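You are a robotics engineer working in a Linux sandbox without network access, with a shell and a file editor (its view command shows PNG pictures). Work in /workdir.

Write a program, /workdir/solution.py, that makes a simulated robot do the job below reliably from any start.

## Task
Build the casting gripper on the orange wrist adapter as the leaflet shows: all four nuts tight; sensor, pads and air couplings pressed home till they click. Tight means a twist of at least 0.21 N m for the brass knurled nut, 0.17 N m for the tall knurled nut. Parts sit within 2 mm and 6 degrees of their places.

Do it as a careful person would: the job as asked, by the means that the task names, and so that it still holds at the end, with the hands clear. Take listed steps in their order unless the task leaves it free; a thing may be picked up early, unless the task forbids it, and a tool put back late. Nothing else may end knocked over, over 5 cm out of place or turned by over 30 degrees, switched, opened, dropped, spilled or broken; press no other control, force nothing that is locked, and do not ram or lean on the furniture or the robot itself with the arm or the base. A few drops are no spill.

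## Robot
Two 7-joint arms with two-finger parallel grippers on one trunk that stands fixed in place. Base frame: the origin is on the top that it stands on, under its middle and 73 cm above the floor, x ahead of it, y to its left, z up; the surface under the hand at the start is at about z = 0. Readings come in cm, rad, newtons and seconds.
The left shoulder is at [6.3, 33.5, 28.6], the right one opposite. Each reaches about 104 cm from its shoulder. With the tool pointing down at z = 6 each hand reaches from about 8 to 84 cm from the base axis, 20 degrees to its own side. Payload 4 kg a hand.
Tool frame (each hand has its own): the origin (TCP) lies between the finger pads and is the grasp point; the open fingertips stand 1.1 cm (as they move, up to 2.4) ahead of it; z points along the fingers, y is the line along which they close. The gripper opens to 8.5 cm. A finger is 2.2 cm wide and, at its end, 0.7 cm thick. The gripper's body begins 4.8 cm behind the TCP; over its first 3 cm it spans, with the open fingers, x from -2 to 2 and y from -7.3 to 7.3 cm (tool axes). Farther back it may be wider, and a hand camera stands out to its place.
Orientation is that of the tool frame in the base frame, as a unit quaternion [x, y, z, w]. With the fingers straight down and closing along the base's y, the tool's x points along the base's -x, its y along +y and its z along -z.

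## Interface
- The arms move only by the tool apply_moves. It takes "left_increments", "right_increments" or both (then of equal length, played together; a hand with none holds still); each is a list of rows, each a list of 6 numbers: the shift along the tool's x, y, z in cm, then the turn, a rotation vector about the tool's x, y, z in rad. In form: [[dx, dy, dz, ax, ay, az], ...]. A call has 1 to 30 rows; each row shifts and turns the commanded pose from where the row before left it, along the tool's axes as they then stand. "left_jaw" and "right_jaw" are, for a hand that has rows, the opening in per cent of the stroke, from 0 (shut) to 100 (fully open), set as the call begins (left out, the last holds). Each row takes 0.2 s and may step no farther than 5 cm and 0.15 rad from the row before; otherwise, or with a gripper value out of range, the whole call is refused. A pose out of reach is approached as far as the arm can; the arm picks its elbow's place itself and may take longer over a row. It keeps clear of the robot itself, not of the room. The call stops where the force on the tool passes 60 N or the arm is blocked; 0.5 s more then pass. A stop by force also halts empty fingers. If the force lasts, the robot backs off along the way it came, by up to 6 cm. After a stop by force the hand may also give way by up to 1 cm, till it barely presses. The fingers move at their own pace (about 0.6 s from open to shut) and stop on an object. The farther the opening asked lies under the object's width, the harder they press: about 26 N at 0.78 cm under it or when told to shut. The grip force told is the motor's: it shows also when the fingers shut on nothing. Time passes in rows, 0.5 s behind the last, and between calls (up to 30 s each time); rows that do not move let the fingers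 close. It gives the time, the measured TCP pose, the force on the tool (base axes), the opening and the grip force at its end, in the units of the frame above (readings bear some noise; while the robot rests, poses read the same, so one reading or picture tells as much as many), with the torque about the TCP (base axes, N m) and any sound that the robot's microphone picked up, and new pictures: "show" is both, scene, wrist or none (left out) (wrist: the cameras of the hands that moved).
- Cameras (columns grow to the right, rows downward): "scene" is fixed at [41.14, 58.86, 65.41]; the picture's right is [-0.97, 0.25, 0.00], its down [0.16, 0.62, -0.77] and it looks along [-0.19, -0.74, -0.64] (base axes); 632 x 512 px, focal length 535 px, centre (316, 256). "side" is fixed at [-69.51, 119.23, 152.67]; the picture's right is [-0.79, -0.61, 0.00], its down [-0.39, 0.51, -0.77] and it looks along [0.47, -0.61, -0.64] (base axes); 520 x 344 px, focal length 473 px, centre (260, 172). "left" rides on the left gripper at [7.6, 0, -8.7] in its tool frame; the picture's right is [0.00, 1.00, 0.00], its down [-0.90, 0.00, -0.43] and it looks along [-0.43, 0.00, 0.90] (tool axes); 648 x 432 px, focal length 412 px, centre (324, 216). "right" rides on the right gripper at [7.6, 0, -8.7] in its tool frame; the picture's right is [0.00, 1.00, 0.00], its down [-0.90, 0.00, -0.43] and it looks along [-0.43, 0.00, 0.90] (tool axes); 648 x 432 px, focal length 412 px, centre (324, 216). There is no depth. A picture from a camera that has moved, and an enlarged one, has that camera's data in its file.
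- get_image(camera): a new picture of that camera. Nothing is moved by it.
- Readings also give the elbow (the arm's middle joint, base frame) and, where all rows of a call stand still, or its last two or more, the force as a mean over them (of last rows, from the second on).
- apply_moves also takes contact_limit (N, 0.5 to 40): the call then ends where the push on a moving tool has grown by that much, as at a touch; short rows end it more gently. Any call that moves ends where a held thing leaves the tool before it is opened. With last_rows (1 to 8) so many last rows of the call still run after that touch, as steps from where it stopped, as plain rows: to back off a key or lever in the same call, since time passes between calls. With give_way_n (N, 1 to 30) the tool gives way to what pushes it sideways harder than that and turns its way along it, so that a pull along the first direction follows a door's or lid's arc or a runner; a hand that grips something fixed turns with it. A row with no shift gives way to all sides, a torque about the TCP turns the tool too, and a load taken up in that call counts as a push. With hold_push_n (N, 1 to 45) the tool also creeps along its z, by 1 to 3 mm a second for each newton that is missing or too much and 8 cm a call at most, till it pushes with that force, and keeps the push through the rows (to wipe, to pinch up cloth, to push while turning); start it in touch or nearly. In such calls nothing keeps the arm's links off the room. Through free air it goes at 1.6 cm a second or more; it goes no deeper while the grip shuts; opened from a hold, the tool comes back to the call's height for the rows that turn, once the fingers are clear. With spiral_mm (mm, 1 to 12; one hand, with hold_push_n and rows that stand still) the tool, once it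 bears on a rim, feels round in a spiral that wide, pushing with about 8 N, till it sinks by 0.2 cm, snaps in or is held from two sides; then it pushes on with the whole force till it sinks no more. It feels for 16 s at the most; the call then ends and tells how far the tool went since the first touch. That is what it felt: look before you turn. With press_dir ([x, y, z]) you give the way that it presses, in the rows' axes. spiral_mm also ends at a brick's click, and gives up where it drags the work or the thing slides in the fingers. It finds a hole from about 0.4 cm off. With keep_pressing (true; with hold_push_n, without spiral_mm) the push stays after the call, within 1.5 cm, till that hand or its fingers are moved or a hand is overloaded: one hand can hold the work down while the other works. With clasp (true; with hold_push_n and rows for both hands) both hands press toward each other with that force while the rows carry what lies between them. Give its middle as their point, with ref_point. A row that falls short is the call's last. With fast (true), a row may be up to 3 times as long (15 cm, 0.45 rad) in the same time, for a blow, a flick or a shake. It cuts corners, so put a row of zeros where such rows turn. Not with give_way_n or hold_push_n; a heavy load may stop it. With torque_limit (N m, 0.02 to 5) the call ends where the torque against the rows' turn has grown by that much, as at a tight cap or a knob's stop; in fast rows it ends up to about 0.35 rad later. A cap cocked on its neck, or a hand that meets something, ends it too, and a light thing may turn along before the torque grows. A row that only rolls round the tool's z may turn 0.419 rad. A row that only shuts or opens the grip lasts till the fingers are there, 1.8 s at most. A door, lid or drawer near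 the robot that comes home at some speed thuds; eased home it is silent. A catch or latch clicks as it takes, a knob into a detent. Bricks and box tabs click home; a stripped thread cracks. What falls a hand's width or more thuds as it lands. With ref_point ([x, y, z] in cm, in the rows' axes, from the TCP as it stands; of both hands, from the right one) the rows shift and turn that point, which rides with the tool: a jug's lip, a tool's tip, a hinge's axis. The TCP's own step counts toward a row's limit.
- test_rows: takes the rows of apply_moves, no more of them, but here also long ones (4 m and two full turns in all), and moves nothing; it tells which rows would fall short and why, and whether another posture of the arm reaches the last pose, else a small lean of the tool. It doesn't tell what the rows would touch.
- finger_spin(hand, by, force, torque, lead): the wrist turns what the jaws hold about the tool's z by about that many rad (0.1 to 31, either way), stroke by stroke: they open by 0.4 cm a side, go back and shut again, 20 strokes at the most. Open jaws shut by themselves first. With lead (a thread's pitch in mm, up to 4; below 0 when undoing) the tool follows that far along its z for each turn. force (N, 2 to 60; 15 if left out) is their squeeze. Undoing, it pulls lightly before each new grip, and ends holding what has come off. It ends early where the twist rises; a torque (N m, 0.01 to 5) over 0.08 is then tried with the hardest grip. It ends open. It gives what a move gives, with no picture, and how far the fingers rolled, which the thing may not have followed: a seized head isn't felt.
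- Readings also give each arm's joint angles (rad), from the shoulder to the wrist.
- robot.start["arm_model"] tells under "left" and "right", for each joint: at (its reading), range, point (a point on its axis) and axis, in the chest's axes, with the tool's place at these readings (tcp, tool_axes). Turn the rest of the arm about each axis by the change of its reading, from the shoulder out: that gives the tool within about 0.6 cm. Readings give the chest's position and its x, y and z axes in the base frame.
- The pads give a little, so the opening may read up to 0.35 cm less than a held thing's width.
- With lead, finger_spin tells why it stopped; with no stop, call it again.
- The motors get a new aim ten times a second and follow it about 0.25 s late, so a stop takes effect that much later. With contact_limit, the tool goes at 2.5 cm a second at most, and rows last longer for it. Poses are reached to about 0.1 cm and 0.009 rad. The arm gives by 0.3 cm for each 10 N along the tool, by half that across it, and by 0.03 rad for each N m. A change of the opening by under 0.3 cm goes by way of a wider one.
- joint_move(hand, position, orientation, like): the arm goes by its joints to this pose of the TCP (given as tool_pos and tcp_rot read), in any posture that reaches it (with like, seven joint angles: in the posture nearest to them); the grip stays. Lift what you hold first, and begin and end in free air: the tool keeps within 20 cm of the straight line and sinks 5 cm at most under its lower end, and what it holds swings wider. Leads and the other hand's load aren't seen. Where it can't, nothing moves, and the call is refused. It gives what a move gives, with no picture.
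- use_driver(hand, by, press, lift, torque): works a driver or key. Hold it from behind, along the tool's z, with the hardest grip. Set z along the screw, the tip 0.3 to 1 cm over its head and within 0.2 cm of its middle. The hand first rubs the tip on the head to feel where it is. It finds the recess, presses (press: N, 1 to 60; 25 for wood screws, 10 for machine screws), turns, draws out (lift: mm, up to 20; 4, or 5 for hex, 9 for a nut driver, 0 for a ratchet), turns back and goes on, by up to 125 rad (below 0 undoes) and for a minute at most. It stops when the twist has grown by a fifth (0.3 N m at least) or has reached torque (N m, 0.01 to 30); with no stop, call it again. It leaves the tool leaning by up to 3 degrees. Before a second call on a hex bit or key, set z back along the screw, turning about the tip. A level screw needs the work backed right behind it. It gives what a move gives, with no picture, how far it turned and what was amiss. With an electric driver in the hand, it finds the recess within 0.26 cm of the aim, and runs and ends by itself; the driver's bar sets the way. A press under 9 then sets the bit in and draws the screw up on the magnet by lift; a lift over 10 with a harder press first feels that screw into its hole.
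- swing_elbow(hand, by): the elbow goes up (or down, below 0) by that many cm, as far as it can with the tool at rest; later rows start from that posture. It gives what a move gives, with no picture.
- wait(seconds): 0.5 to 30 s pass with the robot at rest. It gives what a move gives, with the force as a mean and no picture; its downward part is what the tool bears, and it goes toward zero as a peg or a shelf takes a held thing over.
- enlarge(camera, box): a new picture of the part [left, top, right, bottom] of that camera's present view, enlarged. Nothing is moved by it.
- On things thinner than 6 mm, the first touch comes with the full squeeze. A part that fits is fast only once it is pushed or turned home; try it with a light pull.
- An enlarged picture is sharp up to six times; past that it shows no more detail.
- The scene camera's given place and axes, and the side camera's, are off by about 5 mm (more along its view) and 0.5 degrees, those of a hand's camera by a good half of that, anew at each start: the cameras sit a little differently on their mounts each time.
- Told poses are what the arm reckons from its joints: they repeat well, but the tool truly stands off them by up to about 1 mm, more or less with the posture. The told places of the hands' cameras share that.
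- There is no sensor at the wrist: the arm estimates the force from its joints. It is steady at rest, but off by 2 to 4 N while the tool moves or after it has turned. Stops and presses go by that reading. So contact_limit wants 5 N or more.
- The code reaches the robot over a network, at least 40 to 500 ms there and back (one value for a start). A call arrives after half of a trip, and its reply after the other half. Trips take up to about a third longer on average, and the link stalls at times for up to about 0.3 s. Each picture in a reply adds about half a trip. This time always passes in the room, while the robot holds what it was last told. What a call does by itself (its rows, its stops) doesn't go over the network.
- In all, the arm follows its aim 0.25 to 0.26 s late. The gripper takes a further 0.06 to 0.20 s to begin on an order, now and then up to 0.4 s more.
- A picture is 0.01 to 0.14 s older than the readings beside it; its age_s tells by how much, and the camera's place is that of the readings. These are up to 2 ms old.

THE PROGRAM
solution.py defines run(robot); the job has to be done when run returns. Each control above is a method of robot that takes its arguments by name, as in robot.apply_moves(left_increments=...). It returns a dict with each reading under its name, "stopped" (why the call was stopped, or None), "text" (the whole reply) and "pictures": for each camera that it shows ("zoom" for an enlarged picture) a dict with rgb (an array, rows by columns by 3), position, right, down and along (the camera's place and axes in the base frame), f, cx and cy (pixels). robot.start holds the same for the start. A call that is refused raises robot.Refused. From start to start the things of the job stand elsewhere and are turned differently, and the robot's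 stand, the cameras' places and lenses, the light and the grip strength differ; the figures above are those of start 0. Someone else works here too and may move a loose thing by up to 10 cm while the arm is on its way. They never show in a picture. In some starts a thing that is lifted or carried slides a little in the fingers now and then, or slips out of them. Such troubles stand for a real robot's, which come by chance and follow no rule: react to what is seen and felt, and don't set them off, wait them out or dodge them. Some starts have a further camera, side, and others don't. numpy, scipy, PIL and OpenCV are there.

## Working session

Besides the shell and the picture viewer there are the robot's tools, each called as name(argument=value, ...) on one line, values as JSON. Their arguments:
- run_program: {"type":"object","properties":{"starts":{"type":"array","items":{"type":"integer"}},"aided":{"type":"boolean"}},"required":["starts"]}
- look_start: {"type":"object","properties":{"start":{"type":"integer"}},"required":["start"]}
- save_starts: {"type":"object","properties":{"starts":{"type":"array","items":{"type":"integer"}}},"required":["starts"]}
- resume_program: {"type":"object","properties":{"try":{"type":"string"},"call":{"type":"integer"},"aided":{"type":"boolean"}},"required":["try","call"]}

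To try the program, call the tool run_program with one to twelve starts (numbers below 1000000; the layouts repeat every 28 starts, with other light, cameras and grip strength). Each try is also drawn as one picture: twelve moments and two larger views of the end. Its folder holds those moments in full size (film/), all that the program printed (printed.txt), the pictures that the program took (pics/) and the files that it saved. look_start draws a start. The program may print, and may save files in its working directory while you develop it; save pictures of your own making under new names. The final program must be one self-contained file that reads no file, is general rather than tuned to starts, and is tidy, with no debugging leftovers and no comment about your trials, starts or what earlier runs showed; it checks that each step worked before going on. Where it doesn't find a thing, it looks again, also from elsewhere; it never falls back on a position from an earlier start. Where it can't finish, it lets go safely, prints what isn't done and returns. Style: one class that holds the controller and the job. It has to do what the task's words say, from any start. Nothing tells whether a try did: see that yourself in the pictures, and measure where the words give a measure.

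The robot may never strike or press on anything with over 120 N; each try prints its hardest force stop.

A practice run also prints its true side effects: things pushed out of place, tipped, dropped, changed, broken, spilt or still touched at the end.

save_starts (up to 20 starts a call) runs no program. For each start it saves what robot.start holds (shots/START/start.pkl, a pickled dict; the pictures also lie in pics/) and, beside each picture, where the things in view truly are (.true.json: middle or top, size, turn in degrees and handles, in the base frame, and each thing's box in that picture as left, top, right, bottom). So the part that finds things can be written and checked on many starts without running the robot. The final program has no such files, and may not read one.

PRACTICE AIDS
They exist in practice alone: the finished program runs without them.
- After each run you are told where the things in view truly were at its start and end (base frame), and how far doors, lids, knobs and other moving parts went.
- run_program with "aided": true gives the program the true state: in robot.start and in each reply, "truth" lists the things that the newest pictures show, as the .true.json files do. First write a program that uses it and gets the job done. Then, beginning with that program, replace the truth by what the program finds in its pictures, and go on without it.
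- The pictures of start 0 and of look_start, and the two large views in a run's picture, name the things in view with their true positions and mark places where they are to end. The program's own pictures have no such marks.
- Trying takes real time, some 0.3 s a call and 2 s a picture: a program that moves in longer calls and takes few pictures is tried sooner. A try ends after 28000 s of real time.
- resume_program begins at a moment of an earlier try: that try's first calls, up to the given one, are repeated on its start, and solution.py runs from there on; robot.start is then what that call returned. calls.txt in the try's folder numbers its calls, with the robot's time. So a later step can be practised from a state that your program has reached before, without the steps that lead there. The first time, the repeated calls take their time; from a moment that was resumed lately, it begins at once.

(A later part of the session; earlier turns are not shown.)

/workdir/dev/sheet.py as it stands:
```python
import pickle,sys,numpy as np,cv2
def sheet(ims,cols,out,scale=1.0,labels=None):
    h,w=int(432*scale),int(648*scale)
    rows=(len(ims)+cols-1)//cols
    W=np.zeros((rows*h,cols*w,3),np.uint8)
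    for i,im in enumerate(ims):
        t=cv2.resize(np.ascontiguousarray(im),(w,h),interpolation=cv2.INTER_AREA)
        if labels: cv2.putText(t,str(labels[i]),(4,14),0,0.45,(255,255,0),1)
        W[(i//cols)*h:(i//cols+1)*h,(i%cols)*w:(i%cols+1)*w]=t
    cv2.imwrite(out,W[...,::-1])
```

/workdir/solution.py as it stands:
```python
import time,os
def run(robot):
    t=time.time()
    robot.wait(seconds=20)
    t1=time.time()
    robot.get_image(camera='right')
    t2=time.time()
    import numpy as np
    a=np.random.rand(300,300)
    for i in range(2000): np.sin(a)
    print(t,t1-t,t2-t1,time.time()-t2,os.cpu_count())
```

```bash
cd /workdir
cat > dev/p0_head.py <<'E'
"""Builds the casting gripper on the orange wrist adapter, step by step as the leaflet shows.

Lengths are in cm, angles in rad and forces in N. A pose is a 4 x 4 matrix in the base frame.
"""
import itertools
from types import SimpleNamespace as Record

import cv2
import numpy as np
from scipy.spatial import cKDTree
from scipy.spatial.transform import Rotation

HANDS = ("left", "right")
EX, EY, EZ = np.eye(3)
STILL = [0.0] * 6


# ---------------------------------------------------------------- poses

def unit(v):
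    v = np.asarray(v, float)
    return v / np.maximum(np.linalg.norm(v, axis=-1, keepdims=True), 1e-12)


def turn(vector):
    return Rotation.from_rotvec(np.array(vector, float)).as_matrix()


def turn_vector(matrix):
    return Rotation.from_matrix(matrix).as_rotvec()


def angle(a, b):
    return np.arccos(np.clip(np.sum(unit(a) * unit(b), axis=-1), -1, 1))


def heading(a):
    return np.array([np.cos(a), np.sin(a), 0.0])


def pose(place=(0, 0, 0), axes=None):
    result = np.eye(4)
    result[:3, 3] = place
    if axes is not None:
        result[:3, :3] = axes
    return result


def shifted(frame, by):
    return pose(by) @ frame


def inverse(frame):
    return pose(-frame[:3, 3] @ frame[:3, :3], frame[:3, :3].T)


def carry(frame, points):
    """Points of a frame, in the frame's parent."""
    return np.asarray(points) @ frame[:3, :3].T + frame[:3, 3]


def local(frame, points):
    """Points of the frame's parent, in the frame."""
    return (np.asarray(points) - frame[:3, 3]) @ frame[:3, :3]


def axes_from(z, x):
    """Axes with this z, and with x as near to the given one as can be."""
    z = unit(z)
    y = np.cross(z, x)
    y = unit(y if np.linalg.norm(y) > 1e-6 else np.cross(z, np.roll(z, 1) + [0.1, 0.2, 0.3]))
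    return np.column_stack([np.cross(y, z), y, z])


def line(start, end, step=4.8, swing=0.145):
    """Evenly spaced poses that lead straight from one pose to another."""
    shift, vector = end[:3, 3] - start[:3, 3], turn_vector(start[:3, :3].T @ end[:3, :3])
    count = int(max(np.linalg.norm(shift) / step, np.linalg.norm(vector) / swing)) + 1
    return [pose(start[:3, 3] + shift * k / count, start[:3, :3] @ turn(vector * k / count))
            for k in range(1, count + 1)]


def rows_along(start, path):
    steps = [inverse(a) @ b for a, b in zip([start] + list(path), path)]
    return [[float(v) for v in (*s[:3, 3], *turn_vector(s[:3, :3]))] for s in steps]


# ---------------------------------------------------------------- arms

def read_arm(start, hand):
    """The arm's chain of joints in the base frame, stretched straight up."""
    told = start["arm_model"][hand]
    chest = pose(start["chest position"], np.array(start["chest axes"]).T)
    arm = Record(points=carry(chest, told["point"]), axes=unit(np.array(told["axis"]) @ chest[:3, :3].T),
                 tool=chest @ pose(told["tcp"], np.array(told["tool_axes"]).T), limit=np.array(told["range"]))
    tool, points, axes = forward(arm, -np.array([told["at"]]))
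    arm.tool, arm.points, arm.axes = tool[0], points[0], axes[0]
    arm.tool[:3, :3] = turn(turn_vector(arm.tool[:3, :3]))
    arm.shoulder = np.append(arm.points[0, :2], arm.points[1, 2])
    arm.lengths = np.diff([*arm.points[1::2, 2], arm.tool[2, 3]])
    return arm


def forward(arm, joints):
    """Tool poses, joint places and joint axes for rows of joint angles."""
    count = len(joints)
    links = np.tile(np.eye(4), (count, 7, 1, 1))
    links[..., :3, :3] = turn((joints[..., None] * arm.axes).reshape(-1, 3)).reshape(count, 7, 3, 3)
    links[..., :3, 3] = arm.points - np.einsum("njab,jb->nja", links[..., :3, :3], arm.points)
    for j in range(1, 7):
        links[:, j] = links[:, j - 1] @ links[:, j]
    points = np.einsum("njab,jb->nja", links[..., :3, :3], arm.points) + links[..., :3, 3]
    return links[:, 6] @ arm.tool, points, np.einsum("njab,jb->nja", links[..., :3, :3], arm.axes)


def approach(arm, joints, goals, rounds):
    """Moves the joints toward the goals by least change, as the arm does; also tells what is left."""
    for _ in range(rounds):
        tools, points, axes = forward(arm, joints)
        miss = np.hstack([(goals[:, :3, 3] - tools[:, :3, 3]) / 100,
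                          turn_vector(goals[:, :3, :3] @ tools[:, :3, :3].transpose(0, 2, 1))])
        rates = np.concatenate([np.cross(axes, tools[:, None, :3, 3] - points) / 100, axes], axis=2)
        gain = np.linalg.solve(rates.transpose(0, 2, 1) @ rates + 1e-6 * np.eye(6), miss[..., None])
        joints = joints + np.clip((rates @ gain)[..., 0], -0.5, 0.5)
    return joints, np.linalg.norm(miss, axis=1)


def joint_room(arm, joints):
    return np.minimum(joints - arm.limit[:, 0], arm.limit[:, 1] - joints).min(axis=-1)


def postures(arm, goals):
    """Elbow-up joint angles for each goal, and how far they stay from the joints' ends (below 0: no posture)."""
    goals = np.asarray(goals)
    upper, fore, hand = arm.lengths
    wrist = goals[:, :3, 3] - hand * goals[:, :3, 2] - arm.shoulder
    reach = np.linalg.norm(wrist, axis=1)
    bend = np.arccos(np.clip((reach ** 2 - upper ** 2 - fore ** 2) / (2 * upper * fore), -0.95, 0.98))
    joints = np.zeros((len(goals), 7))
    joints[:, 0] = np.arctan2(wrist[:, 1], wrist[:, 0]) * np.sign(arm.axes[0, 2])
    joints[:, 1] = angle(wrist, EZ) - np.arctan2(fore * np.sin(bend), upper + fore * np.cos(bend))
    joints[:, 3] = bend
    left = arm.tool[:3, :3] @ forward(arm, joints)[0][:, :3, :3].transpose(0, 2, 1) @ goals[:, :3, :3] @ arm.tool[:3, :3].T
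    joints[:, 4] = np.arctan2(left[:, 1, 2], left[:, 0, 2]) * np.sign(arm.axes[4, 2])
    joints[:, 5] = np.arccos(np.clip(left[:, 2, 2], -1, 1))
    joints[:, 6] = np.arctan2(left[:, 2, 1], -left[:, 2, 0]) * np.sign(arm.axes[6, 2])
    joints, miss = approach(arm, joints, goals, 4)
    room = np.minimum(joint_room(arm, joints), joints[:, 3] - 0.25)
    return joints, np.where(miss < 2e-3, room, -1.0)
E
cat > dev/explore.py <<'E'
import pickle
CAM=pose([7.65,0,-8.62],np.array([[0,1,0],[-0.9027,0,-0.4303],[-0.4303,0,0.9027]]).T)
def down(yaw): return axes_from(-EZ,heading(yaw))
class X:
    def __init__(s,robot):
        s.r=robot; s.last=robot.start; s.arm={h:read_arm(robot.start,h) for h in HANDS}; s.log=[]
        s.cmd={h:s.tool(h) for h in HANDS}
        s.T={}
        for t in robot.start.get('truth',[]): s.T.setdefault(t['name'],[]).append(t)
    def tool(s,h): return pose(s.last[h+'_tool_pos'],Rotation.from_quat(s.last[h+'_tcp_rot']).as_matrix())
    def q(s,h): return np.array(s.last[h+'_joint angles'])
    def play(s,h,path,jaw=None,**k):
        for i in range(0,len(path),30):
            part=path[i:i+30]; a={h+'_increments':rows_along(s.cmd[h],part)}
            if jaw is not None: a[h+'_jaw']=float(np.clip((jaw+0.03)/0.0858,0,100)) if jaw>0 else 0
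            s.last=s.r.apply_moves(**a,**k); s.cmd[h]=part[-1]
            d=inverse(s.cmd[h])@s.tool(h)
            if s.last['stopped'] or np.linalg.norm(d[:3,3])>0.3 or np.linalg.norm(turn_vector(d[:3,:3]))>0.02:
                print('  off',h,s.last['stopped'],d[:3,3].round(2),turn_vector(d[:3,:3]).round(3),s.q(h)); s.cmd[h]=s.tool(h)
                if s.last['stopped']: break
        return s.last
    def lin(s,h,goal,jaw=None,step=4.8,**k): return s.play(h,line(s.cmd[h],goal,step),jaw,**k)
    def jaw(s,h,w): return s.play(h,[s.cmd[h]],w)
    def home(s,h,goal):
        q,room=postures(s.arm[h],[goal])
        s.last=s.r.joint_move(hand=h,position=goal[:3,3].tolist(),orientation=Rotation.from_matrix(goal[:3,:3]).as_quat().tolist(),like=q[0].tolist()); s.cmd[h]=goal
    def go(s,h,goal,jaw=None,up=0,dn=0):
        arm=s.arm[h]; path=[]; cur=s.cmd[h]
        if up: path+=line(cur,shifted(cur,[0,0,up])); cur=path[-1]
        g=shifted(goal,[0,0,dn])
        (q0,q1),room=postures(arm,[cur,g])
        if room[1]<0.02: print('unreachable',h,goal[:3,3].round(1),q1.round(2)); return False
        if abs(q0[6]-s.q(h)[6])>3: q0[6]-=np.sign(q0[6])*2*np.pi
        n=int(np.abs(q1-q0).max()/0.03)+2
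        T=forward(arm,np.linspace(q0,q1,n))[0]; last=cur
        for a,b in zip(T,list(T[1:])+[None]):
            if b is None or len(line(last,b))>1: path+=line(last,a); last=a
        if dn: path+=line(g,goal)
        s.play(h,path,jaw); return True
    def view(s,target,az,el,dist,roll=0):
        along=heading(az)*np.cos(el)-EZ*np.sin(el); dn=heading(az)*np.sin(el)+EZ*np.cos(el)
        C=np.column_stack([np.cross(dn,along),dn,along])@turn([0,0,roll])
        return pose(np.array(target)-along*dist,C)@inverse(CAM)
    def snap(s,h,name,target=None,zoom=1.0):
        if target is None: r=s.r.get_image(camera=h); pic=r['pictures'][h]
        else:
            d=local(s.tool(h)@CAM,target); u=324+412*d[0]/d[2]; v=216+412*d[1]/d[2]
            w,hh=324/zoom,216/zoom; u=min(max(u,w),648-w); v=min(max(v,hh),432-hh)
            r=s.r.enlarge(camera=h,box=[int(u-w),int(v-hh),int(u+w),int(v+hh)]); pic=r['pictures']['zoom']
        s.log.append(dict(name=name,hand=h,pic=pic,truth=r.get('truth'),last={k:v for k,v in s.last.items() if k not in('pictures','arm_model','text','truth')}))
        return pic
    def dump(s): pickle.dump(s.log,open('log.pkl','wb'))
E
cat dev/p0_head.py dev/explore.py > solution.py; cat >> solution.py <<'E'
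def run(robot):
    np.set_printoptions(precision=3,suppress=True,linewidth=150)
    x=X(robot); rad=np.radians
    try:
        x.home('left',pose([38,20,30],down(-1.2)))
        x.home('right',pose([38,-40,28],down(1.2)))
        A=np.array([32.,-18,4])
        cal=[(1.57,90,24,0),(1.57,60,24,0),(3.14,60,24,0),(3.14,35,26,0),(-1.57,60,24,0),(-1.57,90,30,0),(-1.57,35,28,0),(0.3,55,24,3.14),(0.3,40,32,3.14)]
        def calib(h):
            for az,el,d,roll in cal:
                if x.go(h,x.view(A,az,rad(el),d,roll)): x.snap(h,'cal')
        calib('right')
        # left looks at the right hand
        S=np.array([38,-12,24.])
        x.go('right',pose(S,down(np.pi/2)))
        x.go('left',x.view(S+[0,0,5],-1.57,rad(15),36))
        for yaw,j in((1.57,8.5),(1.57,2.5),(0,2.5),(0,5),(0,8.5),(-1.57,2.5),(-1.57,0)):
            x.go('right',pose(S,down(yaw)),jaw=j); x.snap('left','hand'); 
            if yaw!=0: x.snap('left','handz',S,3)
            x.snap('right','own')
        for name,i,tip in(('tall knurled nut',0,1.0),('gripper finger',0,1.5),('blue air coupling',0,1.2),('centring ring',0,0.6),('nylon finger pad',0,1.0)):
            t=x.T[name][i]; c=np.array(t['centre'],float); top=t['foot_top_z'][1]
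            yaw=0.5 if name!='gripper finger' else rad(t['yaw'])
            if 'blue' in name: yaw=3.14
            if 'finger'==name[-6:]: c=c-heading(yaw)*2.0; yaw-=0
            g=pose([c[0],c[1],top-tip+2.3],down(yaw))
            if 'ring' in name or 'pad' in name: x.go('left',pose([20,60,30],down(0)))
            if not x.go('right',g,jaw=4.5,dn=14): continue
            r=x.jaw('right',0); print(name,r['right_grip_width'],r['right_grip_force'])
            x.go('right',pose(S,down(0)),up=14); x.snap('right','held '+name,S-[0,0,2.5],2.5)
            x.go('left',x.view(S-[0,0,2.5],-1.57,rad(2),22))
            x.go('right',pose(S,down(1.57))); x.snap('left',name,S-[0,0,3],3 if 'gripper' in name else 5)
            if 'gripper' in name: x.go('right',pose(S,down(0))); x.snap('left',name,S-[0,0,3],2.5)
            x.go('right',pose(S,turn([rad(45),0,0])@down(-1.57))); x.snap('left',name,S+[0,2,-2],3 if 'gripper' in name else 5)
            if 'ring' in name or 'pad' in name: x.go('left',pose([20,60,30],down(0)))
            x.go('right',g,dn=14); x.jaw('right',4.5); x.lin('right',shifted(g,[0,0,16]))
        x.go('right',pose([20,-60,30],down(0)))
        calib('left')
    finally: x.dump()
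E
python3 - <<'E'
import pickle
exec(open('solution.py').read())
np.set_printoptions(precision=3,suppress=True,linewidth=150)
st=pickle.load(open('shots/0/start.pkl','rb'))
x=X(Record(start=st)); rad=np.radians
for h in HANDS:
    print(x.arm[h].lengths,x.arm[h].shoulder)
    cal=[(1.57,90,24,0),(1.57,60,24,0),(3.14,60,24,0),(3.14,35,26,0),(-1.57,60,24,0),(-1.57,90,30,0),(-1.57,35,28,0),(0.3,55,24,3.14),(0.3,40,32,3.14)]
    G=[x.view([32,-18,4],az,rad(el),d,roll) for az,el,d,roll in cal]
    S=np.array([38,-12,24.])
    G+=[x.view(S+[0,0,5],-1.57,rad(15),36),x.view(S-[0,0,2.5],-1.57,rad(2),22)] if h=='left' else [pose(S,down(1.57)),pose(S,down(-1.57)),pose(S,turn([rad(45),0,0])@down(-1.57))]
    q,room=postures(x.arm[h],G)
    for g,a,b in zip(G,q,room): print(h,g[:3,3],a,round(b,2),forward(x.arm[h],a[None])[1][0,5])
E
```

```text
[42.076 31.437 30.95 ] [ 5.997 32.992 28.58 ]
left [ 32.003 -14.804  16.927] [ 0.921  0.488 -0.001  1.811 -0.527  0.543  1.064] 0.72 [32.018 -1.47  44.857]
left [ 31.997 -21.695  16.793] [ 1.142  0.876 -0.     0.948  0.034  1.39   0.423] 0.65 [ 32.012 -24.12   47.648]
left [ 35.695 -18.006  16.793] [ 1.007  0.81  -0.     1.084 -0.069  1.291 -0.984] 0.75 [ 38.148 -17.994  47.646]
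left [ 42.394 -18.017  15.18 ] [ 0.777  1.421  0.049 -0.08  -0.468  2.141 -0.949] -1.0 [ 57.348 -17.787  42.002]
left [ 31.997 -14.305  16.793] [ 1.043  0.617 -0.     1.46  -0.047  0.997 -2.59 ] 0.46 [ 32.01  -11.85   47.646]
left [ 32.003 -21.196  22.927] [ 1.212  1.146 -0.049  0.2    0.203  2.129 -2.728] -1.0 [ 29.843 -31.718  52.964]
left [31.99  -5.968 16.327] [ 0.736  0.376 -0.001  2.088 -0.902  0.483 -1.535] 0.44 [31.972  9.3   43.249]
left [ 22.417 -20.97   12.756] [ 1.718  1.113  0.     1.114  0.902  1.569 -2.347] 0.47 [ -3.295 -28.957  28.022]
left [ 14.724 -23.35   15.003] [ 1.866  1.335  0.     0.756  1.025  1.924 -2.27 ] 0.12 [-13.886 -32.231  22.781]
left [37.981 11.25  38.539] [-0.058  0.07   0.002  1.891 -0.888  1.364 -1.233] 0.64 [37.951 34.803 58.618]
left [37.991 -1.191 25.076] [ 0.205  0.428  0.001  2.21  -1.496  1.058 -0.574] 0.32 [37.949 26.27  39.352]
[42.075 31.438 30.95 ] [  6.023 -33.008  28.58 ]
right [ 32.003 -14.804  16.927] [ 0.879  0.445  0.001  1.887  0.301  1.178 -2.618] 0.44 [32.033 -1.491 44.868]
right [ 31.997 -21.695  16.793] [ 0.326  0.134  0.002  2.24  -0.111  0.745 -1.815] 0.29 [ 32.007 -24.146  47.646]
right [ 35.695 -18.006  16.793] [ 0.434  0.295  0.001  2.016 -0.043  0.903 -0.407] 0.51 [ 38.143 -18.018  47.647]
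right [ 42.394 -18.017  15.18 ] [ 0.28   0.726  0.001  1.452 -0.138  1.463 -0.231] 0.58 [ 57.649 -18.05   42.11 ]
right [ 31.997 -14.305  16.793] [0.68  0.257 0.001 2.073 0.08  0.863 0.839] 0.46 [ 32.004 -11.876  47.648]
right [ 32.003 -21.196  22.927] [-0.061  0.038  0.002  2.214 -0.539  0.993  1.957] 0.32 [ 32.007 -34.527  50.859]
right [31.99  -5.968 16.327] [1.018 0.631 0.001 1.601 0.267 1.366 0.438] 0.68 [31.99   9.279 43.262]
right [ 22.417 -20.97   12.756] [ 2.778  1.708 -0.285  3.165  2.27   0.82   0.658] -1.0 [ -3.91  -29.039  28.181]
right [ 14.724 -23.35   15.003] [3.099 1.052 0.005 2.646 0.471 0.803 2.897] -0.12 [-13.901 -32.208  22.753]
right [ 38. -12.  24.] [ 0.579  0.248  0.001  1.799 -0.     1.094  0.992] 0.73 [ 38.008 -12.009  54.95 ]
right [ 38. -12.  24.] [ 0.578  0.248  0.001  1.799 -0.     1.094 -2.147] 0.73 [ 38.016 -12.012  54.95 ]
right [ 38. -12.  24.] [-0.03   0.263  0.002  2.145 -0.965  1.035 -0.891] 0.39 [ 37.998 -33.896  45.874]
```

```bash
cd /workdir; python3 - <<'E'
s=open('solution.py').read()
s=s.replace(",(0.3,55,24,3.14),(0.3,40,32,3.14)]","]").replace("x.home('left',pose([38,20,30],down(-1.2)))","x.home('left',pose([35,45,30],down(-1.8)))")
s=s.replace("x.go('left',pose([20,60,30],down(0)))","x.go('left',pose([30,55,30],down(0)))")
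s=s.replace("x.go('right',pose([20,-60,30],down(0)))","x.go('right',pose([25,-65,30],down(-1)))")
open('solution.py','w').write(s)
E
```

```text
(no output)
```

run_program(starts=[0], aided=true)

```text
start 0: the program ran to its end; ended at 300 s after 126 calls; force stops 0; side effects: none; picture: runs/007_start0/film.png
truly, at the start (base frame, cm): centring ring middle [36.3, 21.7, 0.6], turned -144.0 degrees; gripper body middle [23.5, -16.5, 3.2], turned -92.0 degrees; gripper finger middle [21.2, -55.4, 2.2], turned -14.0 degrees; gripper finger middle [41.9, -24.7, 3.0], turned -44.0 degrees; part sensor middle [10.6, -25.0, 1.4], turned 65.0 degrees; blue air coupling middle [18.0, -13.0, 1.7], turned -71.0 degrees; red air coupling middle [31.3, 18.0, 1.7], turned -124.0 degrees; brass knurled nut middle [25.8, -39.3, 2.5], turned -38.0 degrees; brass knurled nut middle [11.6, -42.2, 1.3], turned -86.0 degrees; tall knurled nut middle [35.6, -47.6, 3.4], turned -14.0 degrees; tall knurled nut middle [30.1, -46.7, 3.4], turned -158.0 degrees; nylon finger pad middle [28.4, 5.2, 2.6], turned 135.0 degrees; nylon finger pad middle [23.8, 5.7, 2.6], turned 160.0 degrees; leaflet middle [60.3, -5.3, 13.3], turned -85.0 degrees; parts board middle [26.2, -41.4, 0.8], turned -84.0 degrees; parts board middle [30.4, 6.7, 0.8], turned -90.0 degrees
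truly, at the end (base frame, cm): centring ring middle [38.8, 8.4, 2.1], turned -150.0 degrees; gripper body middle [23.5, -16.5, 3.2], turned -92.0 degrees; gripper finger middle [21.3, -55.3, 2.2], turned -14.0 degrees; gripper finger middle [41.9, -24.7, 3.0], turned -44.0 degrees; part sensor middle [10.6, -25.0, 1.4], turned 65.0 degrees; blue air coupling middle [17.9, -13.0, 1.7], turned -72.0 degrees; red air coupling middle [31.3, 18.0, 1.7], turned -124.0 degrees; brass knurled nut middle [25.8, -39.3, 2.5], turned -38.0 degrees; brass knurled nut middle [11.6, -42.2, 1.3], turned -86.0 degrees; tall knurled nut middle [35.6, -47.6, 3.4], turned -15.0 degrees; tall knurled nut middle [30.1, -46.7, 3.4], turned -158.0 degrees; nylon finger pad middle [28.3, 5.4, 2.6], turned 136.0 degrees; nylon finger pad middle [23.8, 5.7, 2.6], turned 160.0 degrees; parts board middle [30.4, 6.7, 0.8], turned -90.0 degrees; leaflet middle [60.3, -5.3, 13.3], turned -85.0 degrees; parts board middle [26.2, -41.4, 0.8], turned -84.0 degrees
tall knurled nut 2.52 25.9
gripper finger 2.4 25.6
blue air coupling 1.8 25.8
centring ring 2.47 25.7
  off right stopped in row 19 (right hand): the held thing left the tool; the commanded pose is now the measured one [ -1.23   6.12 -14.25] [ 0.09  -0.095  0.228] [ 0.906  0.785 -0.026  1.124 -0.112  1.271 -0.618]
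  off right None [ 0.16  0.27 -0.11] [-0.004 -0.001  0.003] [ 1.054  0.855 -0.016  0.913  0.016  1.375 -0.571]
nylon finger pad 2.21 25.9
  off right None [-0.02  0.08  0.51] [ 0.    -0.    -0.001] [-0.442  0.195  0.73   1.726 -0.136  1.272  0.202]
  off left None [-0.07 -0.35 -0.14] [ 0.003  0.    -0.001] [ 0.625  0.531 -0.421  1.796 -0.084  0.485  0.682]
unreachable left [ 42.4 -18.   15.2] [ 0.78  1.42  0.05 -0.08 -0.47  2.14 -0.95]
unreachable left [ 32.  -21.2  22.9] [ 1.21  1.15 -0.05  0.2   0.2   2.13 -2.73]
```

```bash
cd /workdir; python3 - <<'E'
import sys; sys.path.insert(0,'dev')
from sheet import *
L=pickle.load(open('runs/007_start0/log.pkl','rb'))
print([(i,l['name']) for i,l in enumerate(L)])
I=[i for i,l in enumerate(L) if l['name'] in('hand','handz')]
sheet([L[i]['pic']['rgb'] for i in I],3,'pics/a.png',1,I)
I=[i for i,l in enumerate(L) if l['name'] not in('hand','handz','own','cal')]
sheet([L[i]['pic']['rgb'] for i in I],4,'pics/b.png',0.75,I)
E
```

```text
[(0, 'cal'), (1, 'cal'), (2, 'cal'), (3, 'cal'), (4, 'cal'), (5, 'cal'), (6, 'cal'), (7, 'hand'), (8, 'handz'), (9, 'own'), (10, 'hand'), (11, 'handz'), (12, 'own'), (13, 'hand'), (14, 'own'), (15, 'hand'), (16, 'own'), (17, 'hand'), (18, 'own'), (19, 'hand'), (20, 'handz'), (21, 'own'), (22, 'hand'), (23, 'handz'), (24, 'own'), (25, 'held tall knurled nut'), (26, 'tall knurled nut'), (27, 'tall knurled nut'), (28, 'held gripper finger'), (29, 'gripper finger'), (30, 'gripper finger'), (31, 'gripper finger'), (32, 'held blue air coupling'), (33, 'blue air coupling'), (34, 'blue air coupling'), (35, 'held centring ring'), (36, 'centring ring'), (37, 'centring ring'), (38, 'held nylon finger pad'), (39, 'nylon finger pad'), (40, 'nylon finger pad'), (41, 'cal'), (42, 'cal'), (43, 'cal'), (44, 'cal'),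 (45, 'cal')]
```

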